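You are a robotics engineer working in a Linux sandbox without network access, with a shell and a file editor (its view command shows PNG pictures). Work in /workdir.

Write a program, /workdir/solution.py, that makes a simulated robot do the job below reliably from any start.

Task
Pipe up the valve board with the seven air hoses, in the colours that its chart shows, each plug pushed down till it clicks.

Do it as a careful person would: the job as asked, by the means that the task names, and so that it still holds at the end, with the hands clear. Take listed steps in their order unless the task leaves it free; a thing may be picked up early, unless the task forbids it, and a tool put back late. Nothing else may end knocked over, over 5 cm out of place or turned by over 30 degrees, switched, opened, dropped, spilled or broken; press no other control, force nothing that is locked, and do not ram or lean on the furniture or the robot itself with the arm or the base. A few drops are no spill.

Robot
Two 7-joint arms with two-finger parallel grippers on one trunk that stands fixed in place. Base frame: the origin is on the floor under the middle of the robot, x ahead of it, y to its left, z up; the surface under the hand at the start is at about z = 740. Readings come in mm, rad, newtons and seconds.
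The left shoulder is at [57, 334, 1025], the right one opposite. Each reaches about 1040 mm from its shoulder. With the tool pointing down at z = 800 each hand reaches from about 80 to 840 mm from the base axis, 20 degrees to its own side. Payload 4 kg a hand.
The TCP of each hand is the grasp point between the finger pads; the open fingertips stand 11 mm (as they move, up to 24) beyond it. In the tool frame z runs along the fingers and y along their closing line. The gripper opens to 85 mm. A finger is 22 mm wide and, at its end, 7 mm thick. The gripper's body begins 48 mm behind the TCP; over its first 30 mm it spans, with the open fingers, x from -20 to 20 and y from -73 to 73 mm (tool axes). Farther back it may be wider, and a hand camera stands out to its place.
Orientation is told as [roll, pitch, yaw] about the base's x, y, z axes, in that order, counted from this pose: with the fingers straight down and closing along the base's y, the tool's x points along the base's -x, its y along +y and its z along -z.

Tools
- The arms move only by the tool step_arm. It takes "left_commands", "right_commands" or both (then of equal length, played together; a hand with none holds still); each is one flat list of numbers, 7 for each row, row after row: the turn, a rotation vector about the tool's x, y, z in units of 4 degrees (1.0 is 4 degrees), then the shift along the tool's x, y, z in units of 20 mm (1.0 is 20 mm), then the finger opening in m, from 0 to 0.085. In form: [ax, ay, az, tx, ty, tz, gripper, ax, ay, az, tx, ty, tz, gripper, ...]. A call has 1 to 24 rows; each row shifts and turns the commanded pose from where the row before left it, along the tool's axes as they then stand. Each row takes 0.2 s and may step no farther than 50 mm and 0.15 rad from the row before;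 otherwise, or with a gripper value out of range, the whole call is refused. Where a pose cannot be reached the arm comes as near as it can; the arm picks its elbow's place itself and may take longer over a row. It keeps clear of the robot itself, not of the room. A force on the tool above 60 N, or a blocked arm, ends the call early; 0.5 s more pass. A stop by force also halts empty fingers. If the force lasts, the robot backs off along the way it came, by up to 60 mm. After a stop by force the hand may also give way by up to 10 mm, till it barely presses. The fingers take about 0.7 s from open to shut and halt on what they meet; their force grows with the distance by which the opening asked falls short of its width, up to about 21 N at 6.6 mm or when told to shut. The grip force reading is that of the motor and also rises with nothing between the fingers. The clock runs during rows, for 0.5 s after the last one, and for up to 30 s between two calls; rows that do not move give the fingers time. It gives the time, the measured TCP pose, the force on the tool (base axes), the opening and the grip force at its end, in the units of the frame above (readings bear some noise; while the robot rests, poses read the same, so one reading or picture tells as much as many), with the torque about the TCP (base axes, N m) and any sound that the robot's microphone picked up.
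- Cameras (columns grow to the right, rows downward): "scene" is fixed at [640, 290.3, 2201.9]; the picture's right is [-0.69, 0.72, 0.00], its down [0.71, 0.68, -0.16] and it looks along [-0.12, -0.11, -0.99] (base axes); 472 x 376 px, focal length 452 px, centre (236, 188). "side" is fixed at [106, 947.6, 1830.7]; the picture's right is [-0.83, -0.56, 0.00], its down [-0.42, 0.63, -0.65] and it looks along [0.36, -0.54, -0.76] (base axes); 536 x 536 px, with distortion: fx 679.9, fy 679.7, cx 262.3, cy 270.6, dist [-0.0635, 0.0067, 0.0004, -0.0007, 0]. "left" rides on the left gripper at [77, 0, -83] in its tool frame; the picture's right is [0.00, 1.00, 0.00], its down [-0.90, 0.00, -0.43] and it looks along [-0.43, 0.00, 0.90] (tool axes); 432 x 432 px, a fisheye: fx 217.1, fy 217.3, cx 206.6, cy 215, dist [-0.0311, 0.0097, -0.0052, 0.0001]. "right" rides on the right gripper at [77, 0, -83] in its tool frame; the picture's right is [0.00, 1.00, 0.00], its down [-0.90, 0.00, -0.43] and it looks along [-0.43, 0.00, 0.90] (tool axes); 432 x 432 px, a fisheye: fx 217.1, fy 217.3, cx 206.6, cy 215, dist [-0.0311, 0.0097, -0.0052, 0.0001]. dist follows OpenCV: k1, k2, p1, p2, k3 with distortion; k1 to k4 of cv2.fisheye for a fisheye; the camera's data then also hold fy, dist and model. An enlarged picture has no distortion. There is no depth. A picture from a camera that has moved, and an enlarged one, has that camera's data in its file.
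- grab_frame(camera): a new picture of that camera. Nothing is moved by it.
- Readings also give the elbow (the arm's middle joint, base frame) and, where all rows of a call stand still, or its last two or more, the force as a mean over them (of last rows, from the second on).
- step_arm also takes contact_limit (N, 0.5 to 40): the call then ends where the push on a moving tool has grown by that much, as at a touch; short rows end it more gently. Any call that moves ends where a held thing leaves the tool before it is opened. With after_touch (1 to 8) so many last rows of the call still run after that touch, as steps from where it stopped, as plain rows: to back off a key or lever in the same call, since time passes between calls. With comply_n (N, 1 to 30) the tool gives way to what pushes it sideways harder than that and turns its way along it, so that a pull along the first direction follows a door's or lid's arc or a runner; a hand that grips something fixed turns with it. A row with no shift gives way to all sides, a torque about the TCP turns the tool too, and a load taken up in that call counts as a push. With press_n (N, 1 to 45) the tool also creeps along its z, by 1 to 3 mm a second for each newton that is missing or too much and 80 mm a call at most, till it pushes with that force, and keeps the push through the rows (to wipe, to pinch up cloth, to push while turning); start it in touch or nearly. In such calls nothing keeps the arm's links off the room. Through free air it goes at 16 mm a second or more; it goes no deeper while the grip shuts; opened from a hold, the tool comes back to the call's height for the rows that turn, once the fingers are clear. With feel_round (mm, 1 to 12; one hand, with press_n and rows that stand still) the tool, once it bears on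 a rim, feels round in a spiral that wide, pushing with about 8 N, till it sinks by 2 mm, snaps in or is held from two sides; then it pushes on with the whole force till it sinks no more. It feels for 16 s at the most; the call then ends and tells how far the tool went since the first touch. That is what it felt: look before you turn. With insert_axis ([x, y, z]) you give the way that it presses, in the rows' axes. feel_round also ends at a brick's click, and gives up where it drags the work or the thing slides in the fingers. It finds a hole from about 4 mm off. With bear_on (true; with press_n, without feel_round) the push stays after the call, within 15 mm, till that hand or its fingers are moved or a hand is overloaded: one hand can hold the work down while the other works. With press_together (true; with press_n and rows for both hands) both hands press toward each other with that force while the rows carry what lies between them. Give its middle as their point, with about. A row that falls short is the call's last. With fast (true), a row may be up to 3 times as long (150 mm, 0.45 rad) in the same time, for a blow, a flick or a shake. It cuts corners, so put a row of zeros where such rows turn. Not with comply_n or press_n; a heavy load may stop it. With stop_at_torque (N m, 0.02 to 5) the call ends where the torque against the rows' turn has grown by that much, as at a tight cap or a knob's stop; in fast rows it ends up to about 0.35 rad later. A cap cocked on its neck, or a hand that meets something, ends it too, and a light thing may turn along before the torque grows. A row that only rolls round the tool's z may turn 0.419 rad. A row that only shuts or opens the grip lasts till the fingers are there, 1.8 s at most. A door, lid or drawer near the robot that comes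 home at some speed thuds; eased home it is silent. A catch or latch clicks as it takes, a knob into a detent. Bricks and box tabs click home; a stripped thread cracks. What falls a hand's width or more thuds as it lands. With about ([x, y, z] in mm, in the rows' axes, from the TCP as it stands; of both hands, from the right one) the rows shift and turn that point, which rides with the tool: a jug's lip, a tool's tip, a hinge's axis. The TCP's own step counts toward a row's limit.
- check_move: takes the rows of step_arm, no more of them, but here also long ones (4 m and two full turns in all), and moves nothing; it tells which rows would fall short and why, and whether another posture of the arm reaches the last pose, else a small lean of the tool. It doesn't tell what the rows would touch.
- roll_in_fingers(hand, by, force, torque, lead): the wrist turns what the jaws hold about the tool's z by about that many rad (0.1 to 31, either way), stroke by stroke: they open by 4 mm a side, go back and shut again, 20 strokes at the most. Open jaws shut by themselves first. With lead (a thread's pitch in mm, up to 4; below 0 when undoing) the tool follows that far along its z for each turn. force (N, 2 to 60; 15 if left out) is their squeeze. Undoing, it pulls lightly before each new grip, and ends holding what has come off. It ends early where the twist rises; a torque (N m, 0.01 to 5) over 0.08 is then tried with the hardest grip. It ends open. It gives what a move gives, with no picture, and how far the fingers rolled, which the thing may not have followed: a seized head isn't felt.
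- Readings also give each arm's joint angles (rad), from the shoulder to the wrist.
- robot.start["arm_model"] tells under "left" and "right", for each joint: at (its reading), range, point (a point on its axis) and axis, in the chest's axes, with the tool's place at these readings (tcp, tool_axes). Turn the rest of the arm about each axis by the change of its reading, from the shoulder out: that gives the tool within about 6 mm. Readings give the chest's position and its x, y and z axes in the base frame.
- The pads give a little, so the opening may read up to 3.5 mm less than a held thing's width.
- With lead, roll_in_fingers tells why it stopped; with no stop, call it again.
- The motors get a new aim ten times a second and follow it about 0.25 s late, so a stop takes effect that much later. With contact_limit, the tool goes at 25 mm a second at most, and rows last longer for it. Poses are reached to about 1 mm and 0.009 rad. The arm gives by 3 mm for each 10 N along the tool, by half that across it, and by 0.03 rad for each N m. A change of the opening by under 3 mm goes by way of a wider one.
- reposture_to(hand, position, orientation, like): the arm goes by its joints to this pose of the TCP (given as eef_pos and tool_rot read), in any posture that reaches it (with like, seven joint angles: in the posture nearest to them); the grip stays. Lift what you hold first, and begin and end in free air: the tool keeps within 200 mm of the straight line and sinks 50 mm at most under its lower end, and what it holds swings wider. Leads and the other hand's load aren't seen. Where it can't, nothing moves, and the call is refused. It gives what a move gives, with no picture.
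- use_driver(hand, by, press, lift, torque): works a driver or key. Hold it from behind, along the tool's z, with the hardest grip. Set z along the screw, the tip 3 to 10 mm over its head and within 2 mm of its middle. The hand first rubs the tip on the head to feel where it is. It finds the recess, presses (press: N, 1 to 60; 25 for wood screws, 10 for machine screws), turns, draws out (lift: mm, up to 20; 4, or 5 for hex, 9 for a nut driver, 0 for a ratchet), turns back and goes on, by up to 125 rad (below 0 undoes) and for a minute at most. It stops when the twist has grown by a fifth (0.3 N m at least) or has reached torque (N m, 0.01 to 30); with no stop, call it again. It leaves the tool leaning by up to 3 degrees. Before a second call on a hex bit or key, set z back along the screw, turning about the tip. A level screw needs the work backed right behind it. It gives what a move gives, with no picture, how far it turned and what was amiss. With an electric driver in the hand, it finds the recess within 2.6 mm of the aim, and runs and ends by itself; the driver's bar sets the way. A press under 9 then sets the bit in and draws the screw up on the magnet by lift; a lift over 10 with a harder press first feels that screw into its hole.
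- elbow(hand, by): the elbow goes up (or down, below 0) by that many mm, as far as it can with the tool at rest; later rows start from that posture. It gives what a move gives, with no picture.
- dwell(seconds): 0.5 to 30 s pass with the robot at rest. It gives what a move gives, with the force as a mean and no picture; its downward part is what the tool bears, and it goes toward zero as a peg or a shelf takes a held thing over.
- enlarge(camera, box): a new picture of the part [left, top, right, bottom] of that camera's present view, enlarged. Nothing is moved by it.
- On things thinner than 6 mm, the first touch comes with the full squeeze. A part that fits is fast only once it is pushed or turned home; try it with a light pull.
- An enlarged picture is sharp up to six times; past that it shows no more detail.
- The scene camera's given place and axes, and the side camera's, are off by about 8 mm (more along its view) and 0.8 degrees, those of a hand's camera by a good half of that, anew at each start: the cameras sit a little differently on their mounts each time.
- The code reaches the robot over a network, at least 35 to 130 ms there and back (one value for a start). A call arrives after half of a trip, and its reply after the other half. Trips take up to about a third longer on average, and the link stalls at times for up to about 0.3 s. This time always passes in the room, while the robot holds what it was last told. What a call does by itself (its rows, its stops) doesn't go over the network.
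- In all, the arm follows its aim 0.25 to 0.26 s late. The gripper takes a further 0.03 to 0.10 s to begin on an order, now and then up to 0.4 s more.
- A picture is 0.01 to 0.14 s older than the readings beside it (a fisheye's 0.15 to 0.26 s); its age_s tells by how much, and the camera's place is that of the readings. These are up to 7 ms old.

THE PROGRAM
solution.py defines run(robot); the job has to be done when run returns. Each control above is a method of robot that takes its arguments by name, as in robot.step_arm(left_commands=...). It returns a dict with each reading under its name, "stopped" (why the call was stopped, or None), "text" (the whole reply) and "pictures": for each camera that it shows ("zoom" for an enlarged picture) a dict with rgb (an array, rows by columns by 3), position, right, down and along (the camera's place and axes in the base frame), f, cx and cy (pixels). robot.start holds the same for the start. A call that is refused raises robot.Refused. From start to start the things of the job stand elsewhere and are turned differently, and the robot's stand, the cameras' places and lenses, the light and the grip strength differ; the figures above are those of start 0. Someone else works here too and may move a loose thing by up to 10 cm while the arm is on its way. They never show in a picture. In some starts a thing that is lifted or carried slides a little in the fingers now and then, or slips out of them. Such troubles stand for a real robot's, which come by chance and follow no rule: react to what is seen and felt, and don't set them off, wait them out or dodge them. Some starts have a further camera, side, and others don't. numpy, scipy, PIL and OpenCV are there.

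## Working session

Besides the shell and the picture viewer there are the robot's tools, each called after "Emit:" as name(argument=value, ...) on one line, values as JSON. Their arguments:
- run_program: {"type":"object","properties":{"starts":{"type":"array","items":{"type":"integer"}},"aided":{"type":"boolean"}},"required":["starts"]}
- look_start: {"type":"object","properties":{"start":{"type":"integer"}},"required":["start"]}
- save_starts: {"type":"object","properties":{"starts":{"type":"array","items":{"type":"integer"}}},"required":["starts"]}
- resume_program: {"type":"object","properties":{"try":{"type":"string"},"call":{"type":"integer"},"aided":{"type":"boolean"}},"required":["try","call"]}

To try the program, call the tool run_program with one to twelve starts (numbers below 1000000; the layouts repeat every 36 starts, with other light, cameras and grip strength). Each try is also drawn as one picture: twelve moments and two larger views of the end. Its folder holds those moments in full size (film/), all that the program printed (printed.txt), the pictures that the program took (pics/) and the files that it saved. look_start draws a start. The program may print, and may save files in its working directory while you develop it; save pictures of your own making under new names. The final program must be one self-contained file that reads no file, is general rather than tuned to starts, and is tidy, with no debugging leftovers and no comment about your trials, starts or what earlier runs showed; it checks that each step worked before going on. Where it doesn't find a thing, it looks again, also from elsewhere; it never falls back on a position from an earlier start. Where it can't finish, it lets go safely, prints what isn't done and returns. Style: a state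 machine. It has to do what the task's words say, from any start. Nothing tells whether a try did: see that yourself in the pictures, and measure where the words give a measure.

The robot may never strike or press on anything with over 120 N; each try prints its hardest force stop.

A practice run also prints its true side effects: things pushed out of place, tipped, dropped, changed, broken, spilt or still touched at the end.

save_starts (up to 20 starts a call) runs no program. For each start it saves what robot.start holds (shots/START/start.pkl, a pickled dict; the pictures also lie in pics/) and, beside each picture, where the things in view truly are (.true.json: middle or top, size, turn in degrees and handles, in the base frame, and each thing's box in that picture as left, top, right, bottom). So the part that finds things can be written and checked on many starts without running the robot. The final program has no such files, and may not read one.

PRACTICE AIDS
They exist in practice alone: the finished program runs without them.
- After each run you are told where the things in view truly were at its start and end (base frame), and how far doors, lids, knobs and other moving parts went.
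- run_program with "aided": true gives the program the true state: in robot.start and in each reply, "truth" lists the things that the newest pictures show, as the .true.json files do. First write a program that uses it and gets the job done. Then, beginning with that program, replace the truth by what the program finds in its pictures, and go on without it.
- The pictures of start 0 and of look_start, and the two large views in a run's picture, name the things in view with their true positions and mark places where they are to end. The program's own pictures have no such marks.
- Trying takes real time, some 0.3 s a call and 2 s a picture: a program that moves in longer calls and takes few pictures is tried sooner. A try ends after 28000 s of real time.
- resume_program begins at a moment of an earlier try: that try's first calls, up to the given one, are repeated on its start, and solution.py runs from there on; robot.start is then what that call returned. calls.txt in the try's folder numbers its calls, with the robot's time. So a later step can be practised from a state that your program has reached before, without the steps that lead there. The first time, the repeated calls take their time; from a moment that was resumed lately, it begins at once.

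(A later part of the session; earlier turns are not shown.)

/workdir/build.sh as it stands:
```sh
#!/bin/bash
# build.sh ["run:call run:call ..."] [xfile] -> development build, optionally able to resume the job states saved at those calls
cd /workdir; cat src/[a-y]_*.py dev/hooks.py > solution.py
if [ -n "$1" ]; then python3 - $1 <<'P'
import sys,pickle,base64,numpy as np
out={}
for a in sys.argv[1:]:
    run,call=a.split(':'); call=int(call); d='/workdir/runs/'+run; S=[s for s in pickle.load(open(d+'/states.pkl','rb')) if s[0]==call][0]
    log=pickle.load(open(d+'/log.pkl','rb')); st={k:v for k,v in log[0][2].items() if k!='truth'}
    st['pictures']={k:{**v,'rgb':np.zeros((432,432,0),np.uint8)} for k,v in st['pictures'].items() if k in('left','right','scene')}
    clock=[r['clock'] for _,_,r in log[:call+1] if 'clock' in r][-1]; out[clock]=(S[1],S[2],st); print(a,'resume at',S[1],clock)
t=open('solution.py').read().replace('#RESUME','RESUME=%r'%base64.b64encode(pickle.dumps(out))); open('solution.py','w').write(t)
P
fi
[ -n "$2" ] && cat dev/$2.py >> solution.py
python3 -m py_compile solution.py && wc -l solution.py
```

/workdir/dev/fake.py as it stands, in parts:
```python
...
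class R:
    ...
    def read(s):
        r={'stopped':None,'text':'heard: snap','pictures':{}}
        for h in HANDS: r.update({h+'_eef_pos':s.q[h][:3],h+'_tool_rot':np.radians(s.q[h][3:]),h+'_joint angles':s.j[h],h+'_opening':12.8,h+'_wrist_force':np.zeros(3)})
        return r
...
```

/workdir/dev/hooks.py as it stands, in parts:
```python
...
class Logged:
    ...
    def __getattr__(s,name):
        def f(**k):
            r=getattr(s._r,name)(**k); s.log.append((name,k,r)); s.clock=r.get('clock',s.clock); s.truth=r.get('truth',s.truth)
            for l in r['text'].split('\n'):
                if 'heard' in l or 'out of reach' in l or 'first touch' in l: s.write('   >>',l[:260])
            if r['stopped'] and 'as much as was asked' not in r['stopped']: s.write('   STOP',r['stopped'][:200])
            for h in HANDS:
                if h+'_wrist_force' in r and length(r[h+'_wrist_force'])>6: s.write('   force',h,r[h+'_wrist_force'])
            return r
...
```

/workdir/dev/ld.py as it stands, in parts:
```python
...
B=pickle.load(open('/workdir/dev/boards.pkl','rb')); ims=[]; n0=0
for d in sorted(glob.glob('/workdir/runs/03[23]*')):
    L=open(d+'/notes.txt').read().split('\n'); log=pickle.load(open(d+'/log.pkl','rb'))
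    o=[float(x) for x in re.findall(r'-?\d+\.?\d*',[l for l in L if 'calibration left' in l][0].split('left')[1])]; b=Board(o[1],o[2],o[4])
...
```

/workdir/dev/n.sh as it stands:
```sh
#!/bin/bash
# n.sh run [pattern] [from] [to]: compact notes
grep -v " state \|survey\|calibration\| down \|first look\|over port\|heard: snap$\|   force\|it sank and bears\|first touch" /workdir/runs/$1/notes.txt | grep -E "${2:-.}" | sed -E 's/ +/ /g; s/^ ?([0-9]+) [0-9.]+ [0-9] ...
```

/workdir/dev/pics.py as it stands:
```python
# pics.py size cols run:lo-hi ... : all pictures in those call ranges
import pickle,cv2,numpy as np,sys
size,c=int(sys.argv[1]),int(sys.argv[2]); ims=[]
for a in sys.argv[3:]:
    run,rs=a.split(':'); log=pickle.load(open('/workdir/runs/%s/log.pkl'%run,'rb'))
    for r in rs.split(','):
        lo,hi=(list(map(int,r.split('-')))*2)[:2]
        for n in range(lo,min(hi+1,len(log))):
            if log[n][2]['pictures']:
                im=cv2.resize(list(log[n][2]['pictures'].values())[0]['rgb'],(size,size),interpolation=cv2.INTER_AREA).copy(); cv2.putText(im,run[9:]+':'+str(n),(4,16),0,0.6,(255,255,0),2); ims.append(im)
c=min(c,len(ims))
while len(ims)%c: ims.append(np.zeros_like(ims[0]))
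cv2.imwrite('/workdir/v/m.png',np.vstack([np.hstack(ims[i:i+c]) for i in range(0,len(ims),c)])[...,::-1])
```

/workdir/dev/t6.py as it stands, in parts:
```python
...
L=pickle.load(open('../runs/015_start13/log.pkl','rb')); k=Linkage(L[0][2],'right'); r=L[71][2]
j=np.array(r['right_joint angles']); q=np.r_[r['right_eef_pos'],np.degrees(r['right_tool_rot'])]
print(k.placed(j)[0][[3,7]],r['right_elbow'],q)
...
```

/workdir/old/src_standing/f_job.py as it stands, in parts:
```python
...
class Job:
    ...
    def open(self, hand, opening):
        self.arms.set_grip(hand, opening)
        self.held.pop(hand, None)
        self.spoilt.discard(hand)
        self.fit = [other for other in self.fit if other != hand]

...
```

View /workdir/v/m.png

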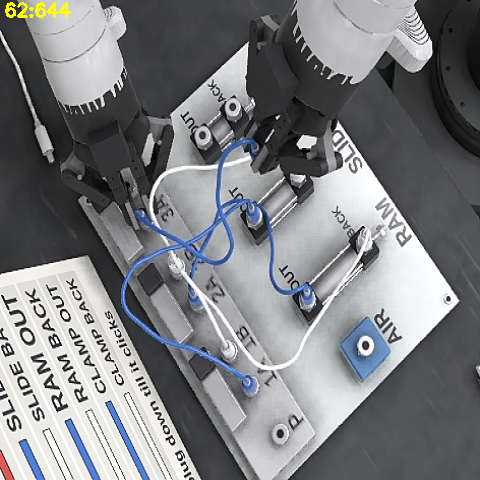

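```bash
cd /workdir && python3 dev/pics.py 480 3 033_start62:648,663,864
```

```text
(no output)
```

View /workdir/v/m.png

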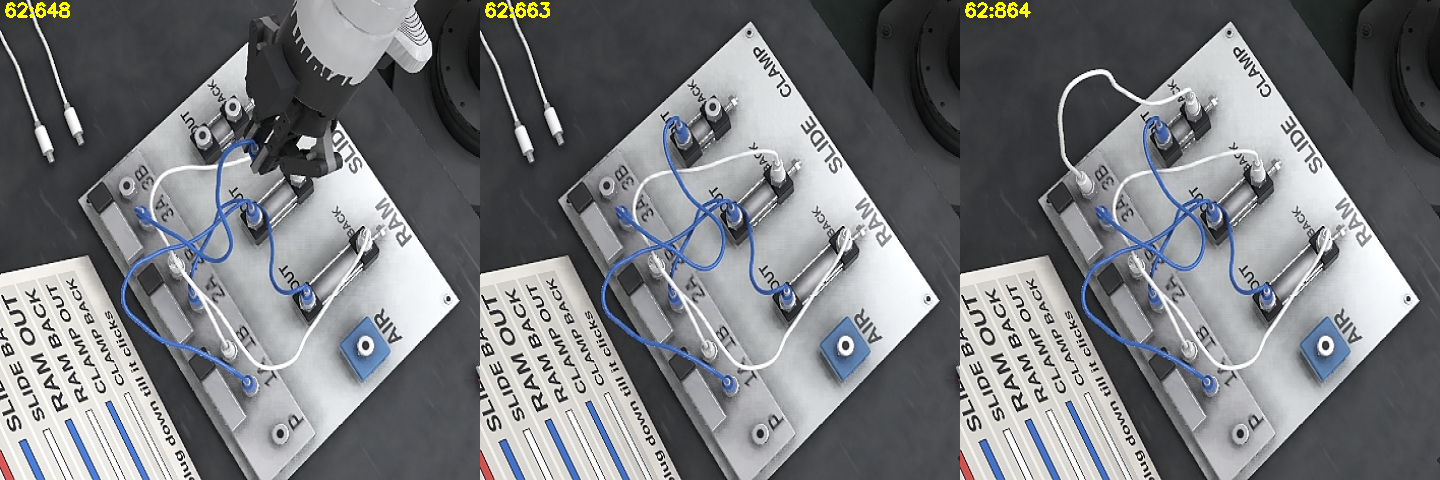

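```bash
cd /workdir && cat > dev/rl.py <<'E'
from lib import *
for d in sorted(glob.glob('/workdir/runs/03[23]*')):
    L=open(d+'/notes.txt').read().split('\n')
    for i,l in enumerate(L):
        if 'TROUBLE' in l and 'as much as was asked' in l:
            n=int(l.split()[0]); log=pickle.load(open(d+'/log.pkl','rb')); r=log[n][2]; p=[x[2] for x in log[:n] if 'right_eef_pos' in x[2]][-1]
            print(d[-11:],n,[x for x in L[:i] if 'pushed' in x][-1].split()[4],l.split('way:')[1][:22],np.subtract(r['right_eef_pos'],p['right_eef_pos']),p['right_wrist_force'],r['right_wrist_force'],r['right_wrist_torque'],np.degrees(r['right_tool_rot']).round(),np.round(r['right_joint angles'],1))
E
./py dev/rl.py
```

```text
/032_start1 862 AIR  stopped in row 2 (rig [-6.3  3.9 -0.9] [-0.2, 0.5, -0.6] [-0.4, -1.1, -0.2] [-0.01, 0.03, 0.04] [  0. -35.  18.] [1.  1.1 0.1 0.9 0.4 0.7 2.2]
032_start28 739 AIR  stopped in row 3 (rig [-10.9   5.4   2. ] [0.0, 0.4, 0.2] [-0.5, -2.6, 0.9] [-0.05, -0.04, -0.09] [  0. -33.  10.] [1.2 0.9 0.2 1.5 0.5 0.5 1.9]
033_start41 232 2B  stopped in row 3 (rig [-6.3  3.4  2.3] [-0.3, -0.1, 0.7] [1.6, -1.3, 1.5] [-0.02, -0.06, -0.05] [ -1. -34.  91.] [ 0.2  0.9 -0.1  1.5 -0.7  0.8 -1.3]
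033_start53 470 SLIDE  stopped in row 2 (rig [-5.3  4.6  0.9] [-0.3, 0.2, 0.7] [0.1, -1.3, 0.2] [-0.04, -0.02, -0.01] [ -0. -34.  11.] [0.9 0.8 0.2 1.7 0.7 0.3 1.9]
```

```bash
cd /workdir && ./build.sh && rm -rf old/src_038 && cp -r src old/src_038
```

```text
1795 solution.py
```

Emit:
run_program(starts=[98,85,79,39,40,42,44,45,46,47,48,52])

```text
start 98: the program ran to its end; ended at 1303 s after 828 calls; force stops 0; side effects: none; picture: runs/038_start98/film.png
truly, at the start (base frame, mm): red air hose middle [519.0, 430.0, 745.0]; red hose plug middle [459.0, 330.0, 746.0], turned 147.0 degrees; red hose plug middle [488.0, 334.0, 748.0], turned -50.0 degrees; blue air hose middle [549.0, 449.0, 744.0]; blue hose plug middle [536.0, 343.0, 746.0], turned 6.0 degrees; blue hose plug middle [570.0, 332.0, 746.0], turned 2.0 degrees; blue air hose middle [644.0, -278.0, 743.0]; blue hose plug middle [595.0, -175.0, 746.0], turned -165.0 degrees; blue hose plug middle [633.0, -164.0, 746.0], turned 16.0 degrees; blue air hose middle [724.0, 441.0, 743.0]; blue hose plug middle [700.0, 330.0, 746.0], turned 177.0 degrees; blue hose plug middle [740.0, 328.0, 746.0], turned -2.0 degrees; white air hose middle [491.0, -327.0, 743.0]; white hose plug middle [475.0, -214.0, 746.0], turned 178.0 degrees; white hose plug middle [515.0, -216.0, 746.0], turned 178.0 degrees; white air hose middle [633.0, 465.0, 743.0]
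truly, at the end (base frame, mm): red air hose middle [656.0, 200.0, 902.0]; red hose plug middle [579.0, 215.0, 808.0], turned -26.0 degrees; red hose plug middle [704.0, 215.0, 800.0], turned -95.0 degrees; blue air hose middle [636.0, 61.0, 824.0]; blue hose plug middle [605.0, 140.0, 810.0], turned 65.0 degrees; blue hose plug middle [704.0, 61.0, 800.0], turned 171.0 degrees; blue air hose middle [654.0, 3.0, 863.0]; blue hose plug middle [605.0, -59.0, 810.0], turned 107.0 degrees; blue hose plug middle [704.0, -40.0, 800.0], turned -8.0 degrees; blue air hose middle [705.0, 63.0, 855.0]; blue hose plug middle [704.0, 160.0, 800.0], turned 93.0 degrees; blue hose plug middle [605.0, 40.0, 811.0], turned 86.0 degrees; white air hose middle [630.0, 111.0, 832.0]; white hose plug middle [519.0, 140.0, 810.0], turned 123.0 degrees; white hose plug middle [704.0, 20.0, 800.0], turned -6.0 degrees; white air hose middle [650.0, 26.0, 853.0]
Trouble in change_places: a hand was stopped on its way: stopped in row 24 (right hand): the held thing left the tool; the commanded pose is now the measured one
All seven hoses are plugged in.

start 85: the program ran to its end; ended at 1236 s after 787 calls; force stops 0; side effects: none; picture: runs/038_start85/film.png
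truly, at the start (base frame, mm): red air hose middle [461.0, 443.0, 743.0]; red hose plug middle [421.0, 337.0, 746.0], turned 169.0 degrees; red hose plug middle [460.0, 330.0, 746.0], turned -10.0 degrees; blue air hose middle [527.0, 450.0, 743.0]; blue hose plug middle [500.0, 340.0, 746.0], turned 176.0 degrees; blue hose plug middle [540.0, 337.0, 746.0], turned -3.0 degrees; blue air hose middle [441.0, -293.0, 744.0]; blue hose plug middle [476.0, -185.0, 746.0], turned 150.0 degrees; blue hose plug middle [518.0, -206.0, 746.0], turned 149.0 degrees; blue air hose middle [650.0, 423.0, 744.0]; blue hose plug middle [667.0, 315.0, 746.0], turned 18.0 degrees; blue hose plug middle [704.0, 319.0, 746.0], turned 20.0 degrees; white air hose middle [418.0, -316.0, 744.0]; white hose plug middle [387.0, -200.0, 746.0], turned -168.0 degrees; white hose plug middle [420.0, -210.0, 747.0], turned -155.0 degrees; white air hose middle [595.0, 419.0, 743.0]
truly, at the end (base frame, mm): red air hose middle [593.0, 172.0, 825.0]; red hose plug middle [530.0, 215.0, 808.0], turned 96.0 degrees; red hose plug middle [654.0, 215.0, 800.0], turned 165.0 degrees; blue air hose middle [653.0, 61.0, 850.0]; blue hose plug middle [654.0, 160.0, 800.0], turned 80.0 degrees; blue hose plug middle [555.0, 40.0, 810.0], turned 92.0 degrees; blue air hose middle [598.0, -3.0, 859.0]; blue hose plug middle [555.0, -60.0, 810.0], turned 95.0 degrees; blue hose plug middle [654.0, -40.0, 800.0], turned -16.0 degrees; blue air hose middle [634.0, -77.0, 795.0]; blue hose plug middle [654.0, 60.0, 803.0], turned 109.0 degrees; blue hose plug middle [533.0, -140.0, 747.0], turned -5.0 degrees; white air hose middle [583.0, 111.0, 827.0]; white hose plug middle [470.0, 140.0, 810.0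], turned 103.0 degrees; white hose plug middle [653.0, 20.0, 800.0], turned 4.0 degrees; white air hose middle [568.0, 51.0, 832.0]
Trouble in release: a hand was stopped on its way: stopped in row 2 (left hand): the force on the tool changed by as much as was asked; the commanded pose now lies on the row's line, as far along as the tool got
Trouble in release: a hand was stopped on its way: stopped in row 2 (right hand): the force on the tool changed by as much as was asked; the commanded pose now lies on the row's line, as far along as the tool got
Trouble in push_home: the plug does not click into 3A
All seven hoses are plugged in.

start 79: the program ran to its end; ended at 1285 s after 835 calls; force stops 0; side effects: none; picture: runs/038_start79/film.png
truly, at the start (base frame, mm): red air hose middle [308.0, 390.0, 743.0]; red hose plug middle [333.0, 280.0, 746.0], turned -157.0 degrees; red hose plug middle [370.0, 295.0, 746.0], turned -157.0 degrees; blue air hose middle [505.0, 421.0, 745.0]; blue hose plug middle [449.0, 323.0, 746.0], turned -23.0 degrees; blue hose plug middle [479.0, 311.0, 746.0], turned -20.0 degrees; blue air hose middle [533.0, -282.0, 743.0]; blue hose plug middle [483.0, -179.0, 746.0], turned -164.0 degrees; blue hose plug middle [521.0, -168.0, 746.0], turned 16.0 degrees; blue air hose middle [623.0, 461.0, 743.0]; blue hose plug middle [605.0, 349.0, 746.0], turned -180.0 degrees; blue hose plug middle [645.0, 349.0, 746.0], turned 1.0 degrees; white air hose middle [348.0, -307.0, 743.0]; white hose plug middle [345.0, -193.0, 746.0], turned 171.0 degrees; white hose plug middle [384.0, -199.0, 746.0], turned 171.0 degrees; white air hose middle [525.0, 451.0, 745.0]
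truly, at the end (base frame, mm): red air hose middle [541.0, 176.0, 827.0]; red hose plug middle [479.0, 215.0, 808.0], turned 114.0 degrees; red hose plug middle [604.0, 215.0, 800.0], turned 164.0 degrees; blue air hose middle [539.0, 40.0, 854.0]; blue hose plug middle [604.0, 60.0, 800.0], turned 83.0 degrees; blue hose plug middle [505.0, 140.0, 810.0], turned 57.0 degrees; blue air hose middle [568.0, 4.0, 883.0]; blue hose plug middle [604.0, -39.0, 800.0], turned 101.0 degrees; blue hose plug middle [504.0, -59.0, 810.0], turned 115.0 degrees; blue air hose middle [557.0, 88.0, 814.0]; blue hose plug middle [505.0, 40.0, 810.0], turned 113.0 degrees; blue hose plug middle [604.0, 160.0, 800.0], turned 166.0 degrees; white air hose middle [528.0, -36.0, 858.0]; white hose plug middle [460.0, -59.0, 810.0], turned 94.0 degrees; white hose plug middle [604.0, -80.0, 800.0], turned 15.0 degrees; white air hose middle [538.0, 59.0, 865.0]
Trouble in release: a hand was stopped on its way: stopped in row 2 (left hand): the force on the tool changed by as much as was asked; the commanded pose now lies on the row's line, as far along as the tool got
All seven hoses are plugged in.

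start 39: the program ran to its end; ended at 1268 s after 819 calls; force stops 0; side effects: none; picture: runs/038_start39/film.png
truly, at the start (base frame, mm): red air hose middle [393.0, 251.0, 743.0]; red hose plug middle [413.0, 140.0, 746.0], turned -161.0 degrees; red hose plug middle [450.0, 153.0, 746.0], turned 20.0 degrees; blue air hose middle [539.0, 287.0, 743.0]; blue hose plug middle [501.0, 180.0, 746.0], turned 170.0 degrees; blue hose plug middle [540.0, 173.0, 746.0], turned -9.0 degrees; blue air hose middle [569.0, -469.0, 743.0]; blue hose plug middle [527.0, -363.0, 746.0], turned -169.0 degrees; blue hose plug middle [566.0, -355.0, 746.0], turned 12.0 degrees; blue air hose middle [672.0, 273.0, 743.0]; blue hose plug middle [675.0, 159.0, 746.0], turned -168.0 degrees; blue hose plug middle [714.0, 168.0, 746.0], turned -169.0 degrees; white air hose middle [470.0, -433.0, 743.0]; white hose plug middle [403.0, -340.0, 746.0], turned -155.0 degrees; white hose plug middle [439.0, -323.0, 746.0], turned -155.0 degrees; white air hose middle [611.0, 318.0, 743.0]
truly, at the end (base frame, mm): red air hose middle [585.0, 24.0, 841.0]; red hose plug middle [530.0, 65.0, 808.0], turned 93.0 degrees; red hose plug middle [654.0, 66.0, 800.0], turned 163.0 degrees; blue air hose middle [583.0, -80.0, 822.0]; blue hose plug middle [555.0, -10.0, 810.0], turned 69.0 degrees; blue hose plug middle [654.0, -90.0, 800.0], turned 176.0 degrees; blue air hose middle [640.0, -234.0, 863.0]; blue hose plug middle [654.0, -190.0, 800.0], turned 107.0 degrees; blue hose plug middle [554.0, -210.0, 810.0], turned 100.0 degrees; blue air hose middle [652.0, -90.0, 854.0]; blue hose plug middle [654.0, 10.0, 800.0], turned 86.0 degrees; blue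 hose plug middle [555.0, -110.0, 810.0], turned 78.0 degrees; white air hose middle [563.0, -64.0, 836.0]; white hose plug middle [470.0, -10.0, 810.0], turned 90.0 degrees; white hose plug middle [654.0, -130.0, 800.0], turned 14.0 degrees; white air hose middle [576.0, -106.0, 854.0]
All seven hoses are plugged in.

start 40: the program ran to its end; ended at 1180 s after 764 calls; force stops 0; side effects: none; picture: runs/038_start40/film.png
truly, at the start (base frame, mm): red air hose middle [400.0, 327.0, 743.0]; red hose plug middle [339.0, 232.0, 746.0], turned 157.0 degrees; red hose plug middle [376.0, 216.0, 746.0], turned -22.0 degrees; blue air hose middle [482.0, 368.0, 743.0]; blue hose plug middle [454.0, 258.0, 746.0], turned 176.0 degrees; blue hose plug middle [494.0, 255.0, 746.0], turned -3.0 degrees; blue air hose middle [523.0, -380.0, 743.0]; blue hose plug middle [483.0, -273.0, 746.0], turned -170.0 degrees; blue hose plug middle [522.0, -266.0, 746.0], turned 11.0 degrees; blue air hose middle [615.0, 307.0, 745.0]; blue hose plug middle [663.0, 205.0, 746.0], turned -148.0 degrees; blue hose plug middle [695.0, 226.0, 746.0], turned -144.0 degrees; white air hose middle [357.0, -416.0, 743.0]; white hose plug middle [354.0, -302.0, 746.0], turned 171.0 degrees; white hose plug middle [393.0, -308.0, 746.0], turned 171.0 degrees; white air hose middle [548.0, 314.0, 744.0]
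truly, at the end (base frame, mm): red air hose middle [535.0, 66.0, 839.0]; red hose plug middle [480.0, 115.0, 808.0], turned 74.0 degrees; red hose plug middle [604.0, 115.0, 800.0], turned 164.0 degrees; blue air hose middle [576.0, -39.0, 859.0]; blue hose plug middle [504.0, -60.0, 810.0], turned 85.0 degrees; blue hose plug middle [604.0, 60.0, 800.0], turned 165.0 degrees; blue air hose middle [546.0, -98.0, 862.0]; blue hose plug middle [505.0, -160.0, 810.0], turned 104.0 degrees; blue hose plug middle [604.0, -140.0, 800.0], turned 15.0 degrees; blue air hose middle [529.0, -26.0, 821.0]; blue hose plug middle [504.0, 40.0, 810.0], turned 88.0 degrees; blue hose plug middle [604.0, -39.0, 800.0], turned 160.0 degrees; white air hose middle [537.0, -126.0, 859.0]; white hose plug middle [460.0, -159.0, 810.0], turned 94.0 degrees; white hose plug middle [604.0, -179.0, 800.0], turned 13.0 degrees; white air hose middle [548.0, -74.0, 854.0]
Trouble in release: a hand was stopped on its way: stopped in row 2 (left hand): the force on the tool changed by as much as was asked; the commanded pose now lies on the row's line, as far along as the tool got
All seven hoses are plugged in.

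start 42: the program ran to its end; ended at 1240 s after 813 calls; force stops 0; side effects: none; picture: runs/038_start42/film.png
truly, at the start (base frame, mm): red air hose middle [496.0, 464.0, 743.0]; red hose plug middle [470.0, 354.0, 746.0], turned 176.0 degrees; red hose plug middle [510.0, 351.0, 746.0], turned -3.0 degrees; blue air hose middle [577.0, 407.0, 743.0]; blue hose plug middle [555.0, 296.0, 746.0], turned 179.0 degrees; blue hose plug middle [595.0, 295.0, 746.0], turned 0.0 degrees; blue air hose middle [651.0, -333.0, 743.0]; blue hose plug middle [601.0, -230.0, 746.0], turned -164.0 degrees; blue hose plug middle [639.0, -219.0, 746.0], turned 16.0 degrees; blue air hose middle [793.0, 424.0, 743.0]; blue hose plug middle [744.0, 322.0, 746.0], turned 162.0 degrees; blue hose plug middle [783.0, 310.0, 746.0], turned -17.0 degrees; white air hose middle [464.0, -316.0, 743.0]; white hose plug middle [458.0, -203.0, 746.0], turned 172.0 degrees; white hose plug middle [498.0, -208.0, 746.0], turned 172.0 degrees; white air hose middle [637.0, 462.0, 743.0]
truly, at the end (base frame, mm): red air hose middle [633.0, 176.0, 840.0]; red hose plug middle [580.0, 215.0, 808.0], turned 99.0 degrees; red hose plug middle [703.0, 215.0, 800.0], turned 175.0 degrees; blue air hose middle [632.0, 73.0, 823.0]; blue hose plug middle [605.0, 141.0, 810.0], turned 92.0 degrees; blue hose plug middle [704.0, 60.0, 800.0], turned -178.0 degrees; blue air hose middle [672.0, -19.0, 902.0]; blue hose plug middle [704.0, -40.0, 800.0], turned 75.0 degrees; blue hose plug middle [604.0, -60.0, 810.0], turned 108.0 degrees; blue air hose middle [700.0, 66.0, 874.0]; blue hose plug middle [704.0, 160.0, 800.0], turned 94.0 degrees; blue hose plug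 middle [604.0, 39.0, 810.0], turned 87.0 degrees; white air hose middle [617.0, 90.0, 837.0]; white hose plug middle [520.0, 140.0, 810.0], turned 112.0 degrees; white hose plug middle [704.0, 20.0, 800.0], turned -4.0 degrees; white air hose middle [646.0, 29.0, 870.0]
Trouble in pick: a hand was stopped on its way: stopped in row 10 (left hand): the held thing left the tool; the commanded pose is now the measured one
Trouble in change_places: the right hand has no plug in its fingers
Trouble in release: a hand was stopped on its way: stopped in row 3 (right hand): the force on the tool changed by as much as was asked; the commanded pose now lies on the row's line, as far along as the tool got
All seven hoses are plugged in.

start 44: the program ran to its end; ended at 1253 s after 834 calls; force stops 0; side effects: none; picture: runs/038_start44/film.png
truly, at the start (base frame, mm): red air hose middle [388.0, 331.0, 743.0]; red hose plug middle [351.0, 224.0, 746.0], turned 170.0 degrees; red hose plug middle [390.0, 218.0, 746.0], turned -9.0 degrees; blue air hose middle [469.0, 323.0, 743.0]; blue hose plug middle [454.0, 211.0, 746.0], turned -178.0 degrees; blue hose plug middle [494.0, 213.0, 746.0], turned 3.0 degrees; blue air hose middle [526.0, -388.0, 743.0]; blue hose plug middle [497.0, -278.0, 746.0], turned -175.0 degrees; blue hose plug middle [537.0, -275.0, 746.0], turned 5.0 degrees; blue air hose middle [637.0, 332.0, 743.0]; blue hose plug middle [608.0, 222.0, 746.0], turned 175.0 degrees; blue hose plug middle [648.0, 219.0, 746.0], turned -4.0 degrees; white air hose middle [387.0, -398.0, 743.0]; white hose plug middle [364.0, -287.0, 746.0], turned -178.0 degrees; white hose plug middle [404.0, -285.0, 746.0], turned -178.0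 degrees; white air hose middle [568.0, 305.0, 743.0]
truly, at the end (base frame, mm): red air hose middle [536.0, 66.0, 839.0]; red hose plug middle [480.0, 115.0, 808.0], turned 75.0 degrees; red hose plug middle [604.0, 115.0, 800.0], turned 165.0 degrees; blue air hose middle [576.0, -39.0, 857.0]; blue hose plug middle [505.0, -60.0, 810.0], turned 87.0 degrees; blue hose plug middle [604.0, 60.0, 800.0], turned 164.0 degrees; blue air hose middle [533.0, -119.0, 846.0]; blue hose plug middle [505.0, -160.0, 810.0], turned 77.0 degrees; blue hose plug middle [604.0, -140.0, 800.0], turned 15.0 degrees; blue air hose middle [528.0, -26.0, 819.0]; blue hose plug middle [505.0, 40.0, 810.0], turned 84.0 degrees; blue hose plug middle [604.0, -40.0, 800.0], turned 159.0 degrees; white air hose middle [534.0, -130.0, 839.0]; white hose plug middle [460.0, -160.0, 810.0], turned 95.0 degrees; white hose plug middle [604.0, -180.0, 800.0], turned 13.0 degrees; white air hose middle [524.0, -56.0, 839.0]
All seven hoses are plugged in.

start 45: the program ran to its end; ended at 1198 s after 768 calls; force stops 0; side effects: none; picture: runs/038_start45/film.png
truly, at the start (base frame, mm): red air hose middle [487.0, 497.0, 744.0]; red hose plug middle [463.0, 385.0, 746.0], turned 178.0 degrees; red hose plug middle [505.0, 385.0, 746.0], turned -176.0 degrees; blue air hose middle [408.0, 410.0, 743.0]; blue hose plug middle [413.0, 297.0, 746.0], turned -168.0 degrees; blue hose plug middle [452.0, 306.0, 746.0], turned 13.0 degrees; blue air hose middle [525.0, -311.0, 743.0]; blue hose plug middle [482.0, -206.0, 746.0], turned -168.0 degrees; blue hose plug middle [521.0, -197.0, 746.0], turned 125.0 degrees; blue air hose middle [604.0, 448.0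, 743.0]; blue hose plug middle [635.0, 338.0, 746.0], turned -155.0 degrees; blue hose plug middle [671.0, 356.0, 746.0], turned 26.0 degrees; white air hose middle [366.0, -278.0, 743.0]; white hose plug middle [368.0, -164.0, 746.0], turned 168.0 degrees; white hose plug middle [408.0, -172.0, 746.0], turned 168.0 degrees; white air hose middle [527.0, 426.0, 743.0]
truly, at the end (base frame, mm): red air hose middle [534.0, 169.0, 837.0]; red hose plug middle [479.0, 215.0, 808.0], turned 94.0 degrees; red hose plug middle [604.0, 215.0, 800.0], turned 165.0 degrees; blue air hose middle [567.0, 64.0, 849.0]; blue hose plug middle [504.0, 40.0, 810.0], turned 89.0 degrees; blue hose plug middle [604.0, 160.0, 800.0], turned 164.0 degrees; blue air hose middle [570.0, 10.0, 864.0]; blue hose plug middle [604.0, -40.0, 800.0], turned 99.0 degrees; blue hose plug middle [504.0, -60.0, 810.0], turned 111.0 degrees; blue air hose middle [530.0, 76.0, 815.0]; blue hose plug middle [505.0, 140.0, 810.0], turned 76.0 degrees; blue hose plug middle [604.0, 60.0, 800.0], turned 165.0 degrees; white air hose middle [531.0, -31.0, 849.0]; white hose plug middle [459.0, -60.0, 810.0], turned 94.0 degrees; white hose plug middle [604.0, -81.0, 800.0], turned 14.0 degrees; white air hose middle [528.0, 50.0, 837.0]
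All seven hoses are plugged in.

start 46: the program ran to its end; ended at 1366 s after 901 calls; force stops 0; side effects: none; picture: runs/038_start46/film.png
truly, at the start (base frame, mm): red air hose middle [392.0, 351.0, 743.0]; red hose plug middle [392.0, 238.0, 746.0], turned -170.0 degrees; red hose plug middle [432.0, 245.0, 746.0], turned 11.0 degrees; blue air hose middle [499.0, 311.0, 743.0]; blue hose plug middle [484.0, 199.0, 746.0], turned -178.0 degrees; blue hose plug middle [524.0, 201.0, 746.0], turned 3.0 degrees; blue air hose middle [591.0, -430.0, 743.0]; blue hose plug middle [542.0, -328.0, 746.0], turned -165.0 degrees; blue hose plug middle [580.0, -317.0, 746.0], turned 16.0 degrees; blue air hose middle [744.0, 331.0, 743.0]; blue hose plug middle [727.0, 218.0, 746.0], turned -179.0 degrees; blue hose plug middle [767.0, 219.0, 746.0], turned 2.0 degrees; white air hose middle [402.0, -396.0, 743.0]; white hose plug middle [371.0, -287.0, 746.0], turned -175.0 degrees; white hose plug middle [411.0, -283.0, 746.0], turned -175.0 degrees; white air hose middle [627.0, 345.0, 743.0]
truly, at the end (base frame, mm): red air hose middle [585.0, 66.0, 842.0]; red hose plug middle [530.0, 115.0, 808.0], turned 88.0 degrees; red hose plug middle [654.0, 115.0, 800.0], turned 167.0 degrees; blue air hose middle [584.0, -35.0, 822.0]; blue hose plug middle [554.0, 40.0, 810.0], turned 56.0 degrees; blue hose plug middle [654.0, -40.0, 800.0], turned 174.0 degrees; blue air hose middle [584.0, -128.0, 809.0]; blue hose plug middle [554.0, -160.0, 810.0], turned 77.0 degrees; blue hose plug middle [654.0, -140.0, 800.0], turned 11.0 degrees; blue air hose middle [656.0, -36.0, 856.0]; blue hose plug middle [654.0, 61.0, 800.0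], turned 85.0 degrees; blue hose plug middle [556.0, -60.0, 810.0], turned 86.0 degrees; white air hose middle [584.0, -142.0, 812.0]; white hose plug middle [510.0, -160.0, 810.0], turned 71.0 degrees; white hose plug middle [654.0, -180.0, 800.0], turned 16.0 degrees; white air hose middle [574.0, -55.0, 848.0]
Trouble in change_places: a hand was stopped on its way: stopped in row 18 (right hand): the held thing left the tool; the commanded pose is now the measured one
All seven hoses are plugged in.

start 47: the program ran to its end; ended at 1214 s after 754 calls; force stops 0; side effects: none; picture: runs/038_start47/film.png
truly, at the start (base frame, mm): red air hose middle [417.0, 432.0, 743.0]; red hose plug middle [418.0, 319.0, 746.0], turned -170.0 degrees; red hose plug middle [457.0, 326.0, 746.0], turned 11.0 degrees; blue air hose middle [533.0, 410.0, 743.0]; blue hose plug middle [528.0, 297.0, 746.0], turned -173.0 degrees; blue hose plug middle [568.0, 302.0, 746.0], turned 8.0 degrees; blue air hose middle [592.0, -289.0, 743.0]; blue hose plug middle [601.0, -175.0, 746.0], turned 165.0 degrees; blue hose plug middle [639.0, -185.0, 746.0], turned -14.0 degrees; blue air hose middle [751.0, 411.0, 743.0]; blue hose plug middle [704.0, 307.0, 746.0], turned 165.0 degrees; blue hose plug middle [743.0, 298.0, 746.0], turned -14.0 degrees; white air hose middle [487.0, -327.0, 743.0]; white hose plug middle [495.0, -214.0, 746.0], turned 166.0 degrees; white hose plug middle [534.0, -224.0, 746.0], turned 166.0 degrees; white air hose middle [681.0, 417.0, 743.0]
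truly, at the end (base frame, mm): red air hose middle [635.0, 173.0, 841.0]; red hose plug middle [579.0, 215.0, 808.0], turned 125.0 degrees; red hose plug middle [704.0, 215.0, 800.0], turned 175.0 degrees; blue air hose middle [703.0, 61.0, 857.0]; blue hose plug middle [704.0, 160.0, 800.0], turned 92.0 degrees; blue hose plug middle [604.0, 40.0, 810.0], turned 89.0 degrees; blue air hose middle [653.0, 4.0, 862.0]; blue hose plug middle [605.0, -59.0, 810.0], turned 106.0 degrees; blue hose plug middle [704.0, -39.0, 800.0], turned -8.0 degrees; blue air hose middle [695.0, 138.0, 827.0]; blue hose plug middle [704.0, 60.0, 800.0], turned 101.0 degrees; blue hose plug middle [605.0, 140.0, 810.0], turned 69.0 degrees; white air hose middle [637.0, 116.0, 844.0]; white hose plug middle [520.0, 140.0, 810.0], turned 107.0 degrees; white hose plug middle [704.0, 20.0, 800.0], turned -16.0 degrees; white air hose middle [632.0, 53.0, 830.0]
All seven hoses are plugged in.

start 48: the program ran to its end; ended at 1134 s after 757 calls; force stops 0; side effects: none; picture: runs/038_start48/film.png
truly, at the start (base frame, mm): red air hose middle [390.0, 260.0, 743.0]; red hose plug middle [385.0, 146.0, 746.0], turned -173.0 degrees; red hose plug middle [425.0, 152.0, 746.0], turned 8.0 degrees; blue air hose middle [525.0, 266.0, 743.0]; blue hose plug middle [478.0, 162.0, 746.0], turned 165.0 degrees; blue hose plug middle [517.0, 152.0, 746.0], turned -14.0 degrees; blue air hose middle [513.0, -443.0, 743.0]; blue hose plug middle [546.0, -331.0, 746.0], turned 153.0 degrees; blue hose plug middle [579.0, -354.0, 746.0], turned 159.0 degrees; blue air hose middle [690.0, 277.0, 743.0]; blue hose plug middle [656.0, 168.0, 746.0], turned 173.0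 degrees; blue hose plug middle [696.0, 163.0, 746.0], turned -7.0 degrees; white air hose middle [440.0, -482.0, 743.0]; white hose plug middle [460.0, -370.0, 746.0], turned 159.0 degrees; white hose plug middle [498.0, -383.0, 746.0], turned 159.0 degrees; white air hose middle [618.0, 274.0, 743.0]
truly, at the end (base frame, mm): red air hose middle [586.0, 16.0, 845.0]; red hose plug middle [530.0, 65.0, 808.0], turned 72.0 degrees; red hose plug middle [654.0, 65.0, 800.0], turned 166.0 degrees; blue air hose middle [654.0, -89.0, 848.0]; blue hose plug middle [654.0, 10.0, 800.0], turned 94.0 degrees; blue hose plug middle [555.0, -110.0, 810.0], turned 78.0 degrees; blue air hose middle [592.0, -152.0, 841.0]; blue hose plug middle [555.0, -210.0, 810.0], turned 89.0 degrees; blue hose plug middle [654.0, -190.0, 800.0], turned 9.0 degrees; blue air hose middle [654.0, -13.0, 842.0]; blue hose plug middle [654.0, -90.0, 800.0], turned 91.0 degrees; blue hose plug middle [555.0, -10.0, 810.0], turned 63.0 degrees; white air hose middle [586.0, -177.0, 844.0]; white hose plug middle [510.0, -210.0, 810.0], turned 84.0 degrees; white hose plug middle [654.0, -230.0, 800.0], turned 14.0 degrees; white air hose middle [586.0, -99.0, 821.0]
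All seven hoses are plugged in.

start 52: the program ran to its end; ended at 1203 s after 826 calls; force stops 0; side effects: none; picture: runs/038_start52/film.png
truly, at the start (base frame, mm): red air hose middle [379.0, 306.0, 743.0]; red hose plug middle [413.0, 198.0, 746.0], turned -153.0 degrees; red hose plug middle [449.0, 217.0, 746.0], turned 28.0 degrees; blue air hose middle [505.0, 287.0, 743.0]; blue hose plug middle [493.0, 174.0, 746.0], turned -177.0 degrees; blue hose plug middle [533.0, 176.0, 746.0], turned 4.0 degrees; blue air hose middle [592.0, -456.0, 743.0]; blue hose plug middle [552.0, -349.0, 746.0], turned -170.0 degrees; blue hose plug middle [591.0, -342.0, 746.0], turned 11.0 degrees; blue air hose middle [670.0, 314.0, 743.0]; blue hose plug middle [661.0, 201.0, 746.0], turned -175.0 degrees; blue hose plug middle [701.0, 205.0, 746.0], turned 6.0 degrees; white air hose middle [429.0, -476.0, 743.0]; white hose plug middle [434.0, -362.0, 746.0], turned 167.0 degrees; white hose plug middle [473.0, -371.0, 746.0], turned 167.0 degrees; white air hose middle [592.0, 303.0, 743.0]
truly, at the end (base frame, mm): red air hose middle [586.0, 17.0, 840.0]; red hose plug middle [530.0, 65.0, 808.0], turned 85.0 degrees; red hose plug middle [654.0, 65.0, 800.0], turned 166.0 degrees; blue air hose middle [581.0, -79.0, 819.0]; blue hose plug middle [555.0, -10.0, 810.0], turned 72.0 degrees; blue hose plug middle [654.0, -89.0, 800.0], turned 176.0 degrees; blue air hose middle [584.0, -163.0, 854.0]; blue hose plug middle [555.0, -210.0, 810.0], turned 87.0 degrees; blue hose plug middle [654.0, -190.0, 800.0], turned 13.0 degrees; blue air hose middle [617.0, -85.0, 852.0]; blue hose plug middle [555.0, -110.0, 810.0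], turned 87.0 degrees; blue hose plug middle [654.0, 11.0, 800.0], turned 163.0 degrees; white air hose middle [587.0, -175.0, 844.0]; white hose plug middle [509.0, -209.0, 810.0], turned 85.0 degrees; white hose plug middle [654.0, -230.0, 800.0], turned 16.0 degrees; white air hose middle [575.0, -104.0, 841.0]
All seven hoses are plugged in.
```

```bash
cd /workdir; W=135 dev/n.sh 038_start85 "pushed|heard|TROUB|STOP| way |felt|entered|MOVED|line|cylinder" | cut -c1-120 | grep -v "STOP" ; python3 - <<'E'
import pickle,subprocess
log=pickle.load(open('runs/038_start85/log.pkl','rb'))
N=[n for n,(a,k,r) in enumerate(log) if a=='enlarge' and k['camera']=='scene']; print(N)
E
```

```text
30 way -40 2A <blue [671.7 304.9 746.5] az-70 dip0 s0.79> left 0.0
110 line 2A left 270 10 [-114.9 -96.4 190. ]
116 entered 2A [-0.5 0.1 9.5] [ 1.1 -0.6 -0.9] True
117 felt 2A [-1. -0.7 3.7]
118 pushed 2A 0 [-1. -0.7 -0.2] heard: snap [ 9.6 -1.4 21.2]
122 TROUBLE row 2 (left hand): the force on the tool changed by as much as was asked
123 cylinder RAM OUT 11 -39
130 entered RAM OUT [ 1.5 1.4 12.9] [ 1.4 -0.4 3. ] True
131 felt RAM OUT [ 4.1 -7.4 11.8]
138 entered RAM OUT [ 0.9 -0.1 11.5] [1.7 0.7 1.9] True
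139 felt RAM OUT [1.6 0.8 8.5]
140 pushed RAM OUT 0 [ 1.1 0.5 -0. ] heard: snap [ 0. -2.1 21. ]
147 >> heard: pop
148 >> heard: thud, thud
154 way -33 2B <white [ 416. -196.7 746.5] az100 dip-0 s0.95> right 0.0
166 refused right [ 514.5 -311.3 1411.1 0. 55. -145. ] it found no way there; nothing moved
219 line 2B right -280 -10 [-76.6 64.3 225. ]
226 entered 2B [-0.5 -0.3 10.7] [ 0.2 0.4 -0.4] True
227 felt 2B [-1.1 -1.8 4.1]
228 pushed 2B 0 [-1. -0.7 -0.3] heard: snap [ 3.9 -8.3 22. ]
232 TROUBLE row 2 (right hand): the force on the tool changed by as much as was asked
233 cylinder RAM BACK 27 -33
240 entered RAM BACK [-1. -0.4 9.6] [ 0.9 -1.9 -0.2] True
241 felt RAM BACK [0.2 0.4 4.3]
242 pushed RAM BACK 0 [-0.2 0. -0.8] heard: snap [1.4 0.2 0.3]
252 way 0 1B <white [609.9 295. 746.5] az-90 dip0 s1.02> left 0.0
342 line 1B left 270 10 [-114.9 -96.4 190. ]
349 entered 1B [0.3 1.1 7.3] [ 1. 0.5 -3.1] True
350 pushed 1B 0 [-0.1 0.9 -0.4] heard: snap [-0.2 2.1 15.6]
356 cylinder SLIDE BACK 6 26
363 entered SLIDE BACK [-0.2 0.1 7.2] [ 0.4 0.7 -3.6] True
364 pushed SLIDE BACK 0 [-0.5 0. 0.1] heard: snap [ 0.7 -1.3 18.7]
372 way 1 1A <blue [500.4 328. 746.5] az-90 dip0 s0.68> left 0.0
450 line 1A left 270 25 [-114.9 -96.4 190. ]
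456 entered 1A [-0.1 -0.3 6.6] [ 1.1 -0.7 -2.9] True
457 pushed 1A 0 [-0.1 -0.3 -0.4] heard: snap [-0.7 0.6 14.5]
463 cylinder SLIDE OUT 11 51
469 entered SLIDE OUT [-0.2 -0.3 7.6] [ 0.7 0.8 -1.9] True
470 pushed SLIDE OUT 0 [ 0. -0.1 -0.1] heard: snap [-0.4 -1.6 16.4]
478 way 4 3A <blue [ 526.8 -332.5 746.5] az10 dip-0 s0.62> right 0.0
547 line 3A right -270 -10 [-76.6 64.3 225. ]
554 entered 3A [-0.2 -0.6 10.3] [ 0. 0.3 -1.4] True
555 felt 3A [-0.5 -1.1 5.4]
556 pushed 3A 0 [-0.2 -1. 2.2] [-3.7 -1.5 23.3]
558 pushed 3A 7 [-0.5 0.4 2.8] [-2.2 -4. 21.9]
560 pushed 3A -7 [-0.4 -1.8 2.6] [ 0. -2. 22.]
560 TROUBLE the plug does not click into 3A
561 line 3A right -300 -10 [-76.6 64.3 225. ]
568 entered 3A [-1. -0.1 11. ] [ 0. -0.9 0.6] True
569 felt 3A [-0.7 -0.5 4.7]
570 pushed 3A 0 [-0.5 -0.2 -0. ] heard: snap [-1. 0.1 18.3]
576 cylinder CLAMP OUT 1 11
583 entered CLAMP OUT [-0.2 0. 7.3] [ 1.4 -0.5 -2.6] True
584 pushed CLAMP OUT 0 [-0.3 -0. -0.2] heard: snap [-3. 2.4 16.5]
592 way 0 P <red [459. 319.2 746.5] az-100 dip0 s0.72> left 0.0
659 line P left 270 25 [-145.5 -122.1 150. ]
666 entered P [-0.1 -0.2 6.5] [ 1. -0.3 -4.4] True
667 pushed P 0 [-0. -0.1 -0.6] heard: snap [-0.6 -0.2 15.5]
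673 cylinder AIR 10 0
680 entered AIR [-0.5 -0.4 7.9] [ 0.3 0.6 -2.6] True
681 pushed AIR 0 [-0.5 -0.3 0.1] heard: snap [-0.7 -3.1 14.3]
689 way 0 3B <white [ 663.3 -176.3 746.5] az70 dip-0 s1.02> right 0.0
757 line 3B right -270 -10 [-114.9 96.4 190. ]
764 entered 3B [-0.2 -0.9 11. ] [-1.4 -1.8 1.4] True
765 felt 3B [-1. -1.7 5.1]
766 pushed 3B 0 [-0.9 -1.4 0.1] heard: snap [-0.9 -1.7 17.3]
772 cylinder CLAMP BACK -8 -8
779 entered CLAMP BACK [-0.3 -0. 7.2] [-0.2 0.3 -2.9] True
780 pushed CLAMP BACK 0 [-0.2 0. -0.7] heard: snap [-1.6 -0.3 18.2]
[120, 142, 146, 230, 244, 248, 352, 356, 366, 370, 459, 463, 472, 476, 572, 576, 586, 590, 669, 673, 683, 687, 768, 772, 782, 786]
```

```bash
cd /workdir && python3 - <<'E'
import pickle,numpy as np
np.set_printoptions(precision=0,suppress=True,linewidth=200)
log=pickle.load(open('runs/038_start85/log.pkl','rb'))
for n in range(139,155):
    a,k,r=log[n]
    if 'left_eef_pos' in r: print(n,a,[x[:5] for x in k if 'comm' in x] or k.get('hand',''),r['clock'],*[(h[0],np.array(r[h+'_eef_pos']),np.degrees(r[h+'_tool_rot']),r[h+'_opening'],np.array(r[h+'_wrist_force'])) for h in ('left','right')],[l for l in r['text'].split('\n') if 'heard' in l])
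E
python3 dev/pics.py 480 3 038_start85:120,142,146,230,248,786
```

```text
139 step_arm ['right'] 238.2 ('l', array([645., 100., 856.]), array([  4., -34., -92.]), 23.8, array([ 0., -0., -3.])) ('r', array([545., 139., 838.]), array([ -1., -38.,  12.]), 12.6, array([2., 1., 1.])) []
140 step_arm ['right'] 239.8 ('l', array([644., 100., 854.]), array([  4., -34., -92.]), 23.1, array([-2.,  0., -9.])) ('r', array([544., 138., 830.]), array([ -0., -39.,  12.]), 12.6, array([ 0., -2., 21.])) ['heard: snap']
141 step_arm ['right'] 240.6 ('l', array([645., 100., 854.]), array([  5., -34., -92.]), 23.1, array([-2., -0., -8.])) ('r', array([544., 138., 830.]), array([ -0., -39.,  12.]), 12.5, array([2., 0., 3.])) []
143 step_arm ['right'] 241.8 ('l', array([645., 100., 854.]), array([  5., -34., -92.]), 23.1, array([-1., -0., -8.])) ('r', array([543., 138., 828.]), array([ -1., -39.,  12.]), 23.7, array([ 0., -0.,  0.])) []
144 step_arm ['right'] 249.8 ('l', array([645., 100., 854.]), array([  5., -34., -92.]), 23.1, array([-2., -1., -8.])) ('r', array([486., 126., 985.]), array([ -0., -39.,  12.]), 23.7, array([ 0.,  0., -0.])) []
145 reposture_to right 253.5 ('l', array([645., 100., 854.]), array([  5., -34., -92.]), 23.1, array([-1., -0., -7.])) ('r', array([ 525., -330.,  985.]), array([  0.,  -5., -90.]), 23.7, array([ 0., -1.,  1.])) []
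147 step_arm ['left_'] 255.2 ('l', array([642., 101., 978.]), array([  3., -34., -92.]), 23.5, array([-0., -0., -2.])) ('r', array([ 525., -330.,  984.]), array([  0.,  -5., -90.]), 23.7, array([-1.,  1., -0.])) ['heard: pop']
148 reposture_to left 265.1 ('l', array([524., 451., 985.]), array([-0., -5., 90.]), 23.5, array([-1., -0., -1.])) ('r', array([ 525., -330.,  984.]), array([  0.,  -5., -90.]), 23.7, array([-0., -0.,  0.])) ['heard: thud, thud']
149 dwell  266.2 ('l', array([524., 450., 985.]), array([-0., -5., 90.]), 23.5, array([ 0., -0.,  0.])) ('r', array([ 525., -330.,  984.]), array([  0.,  -5., -90.]), 23.7, array([-1., -0., -0.])) []
```

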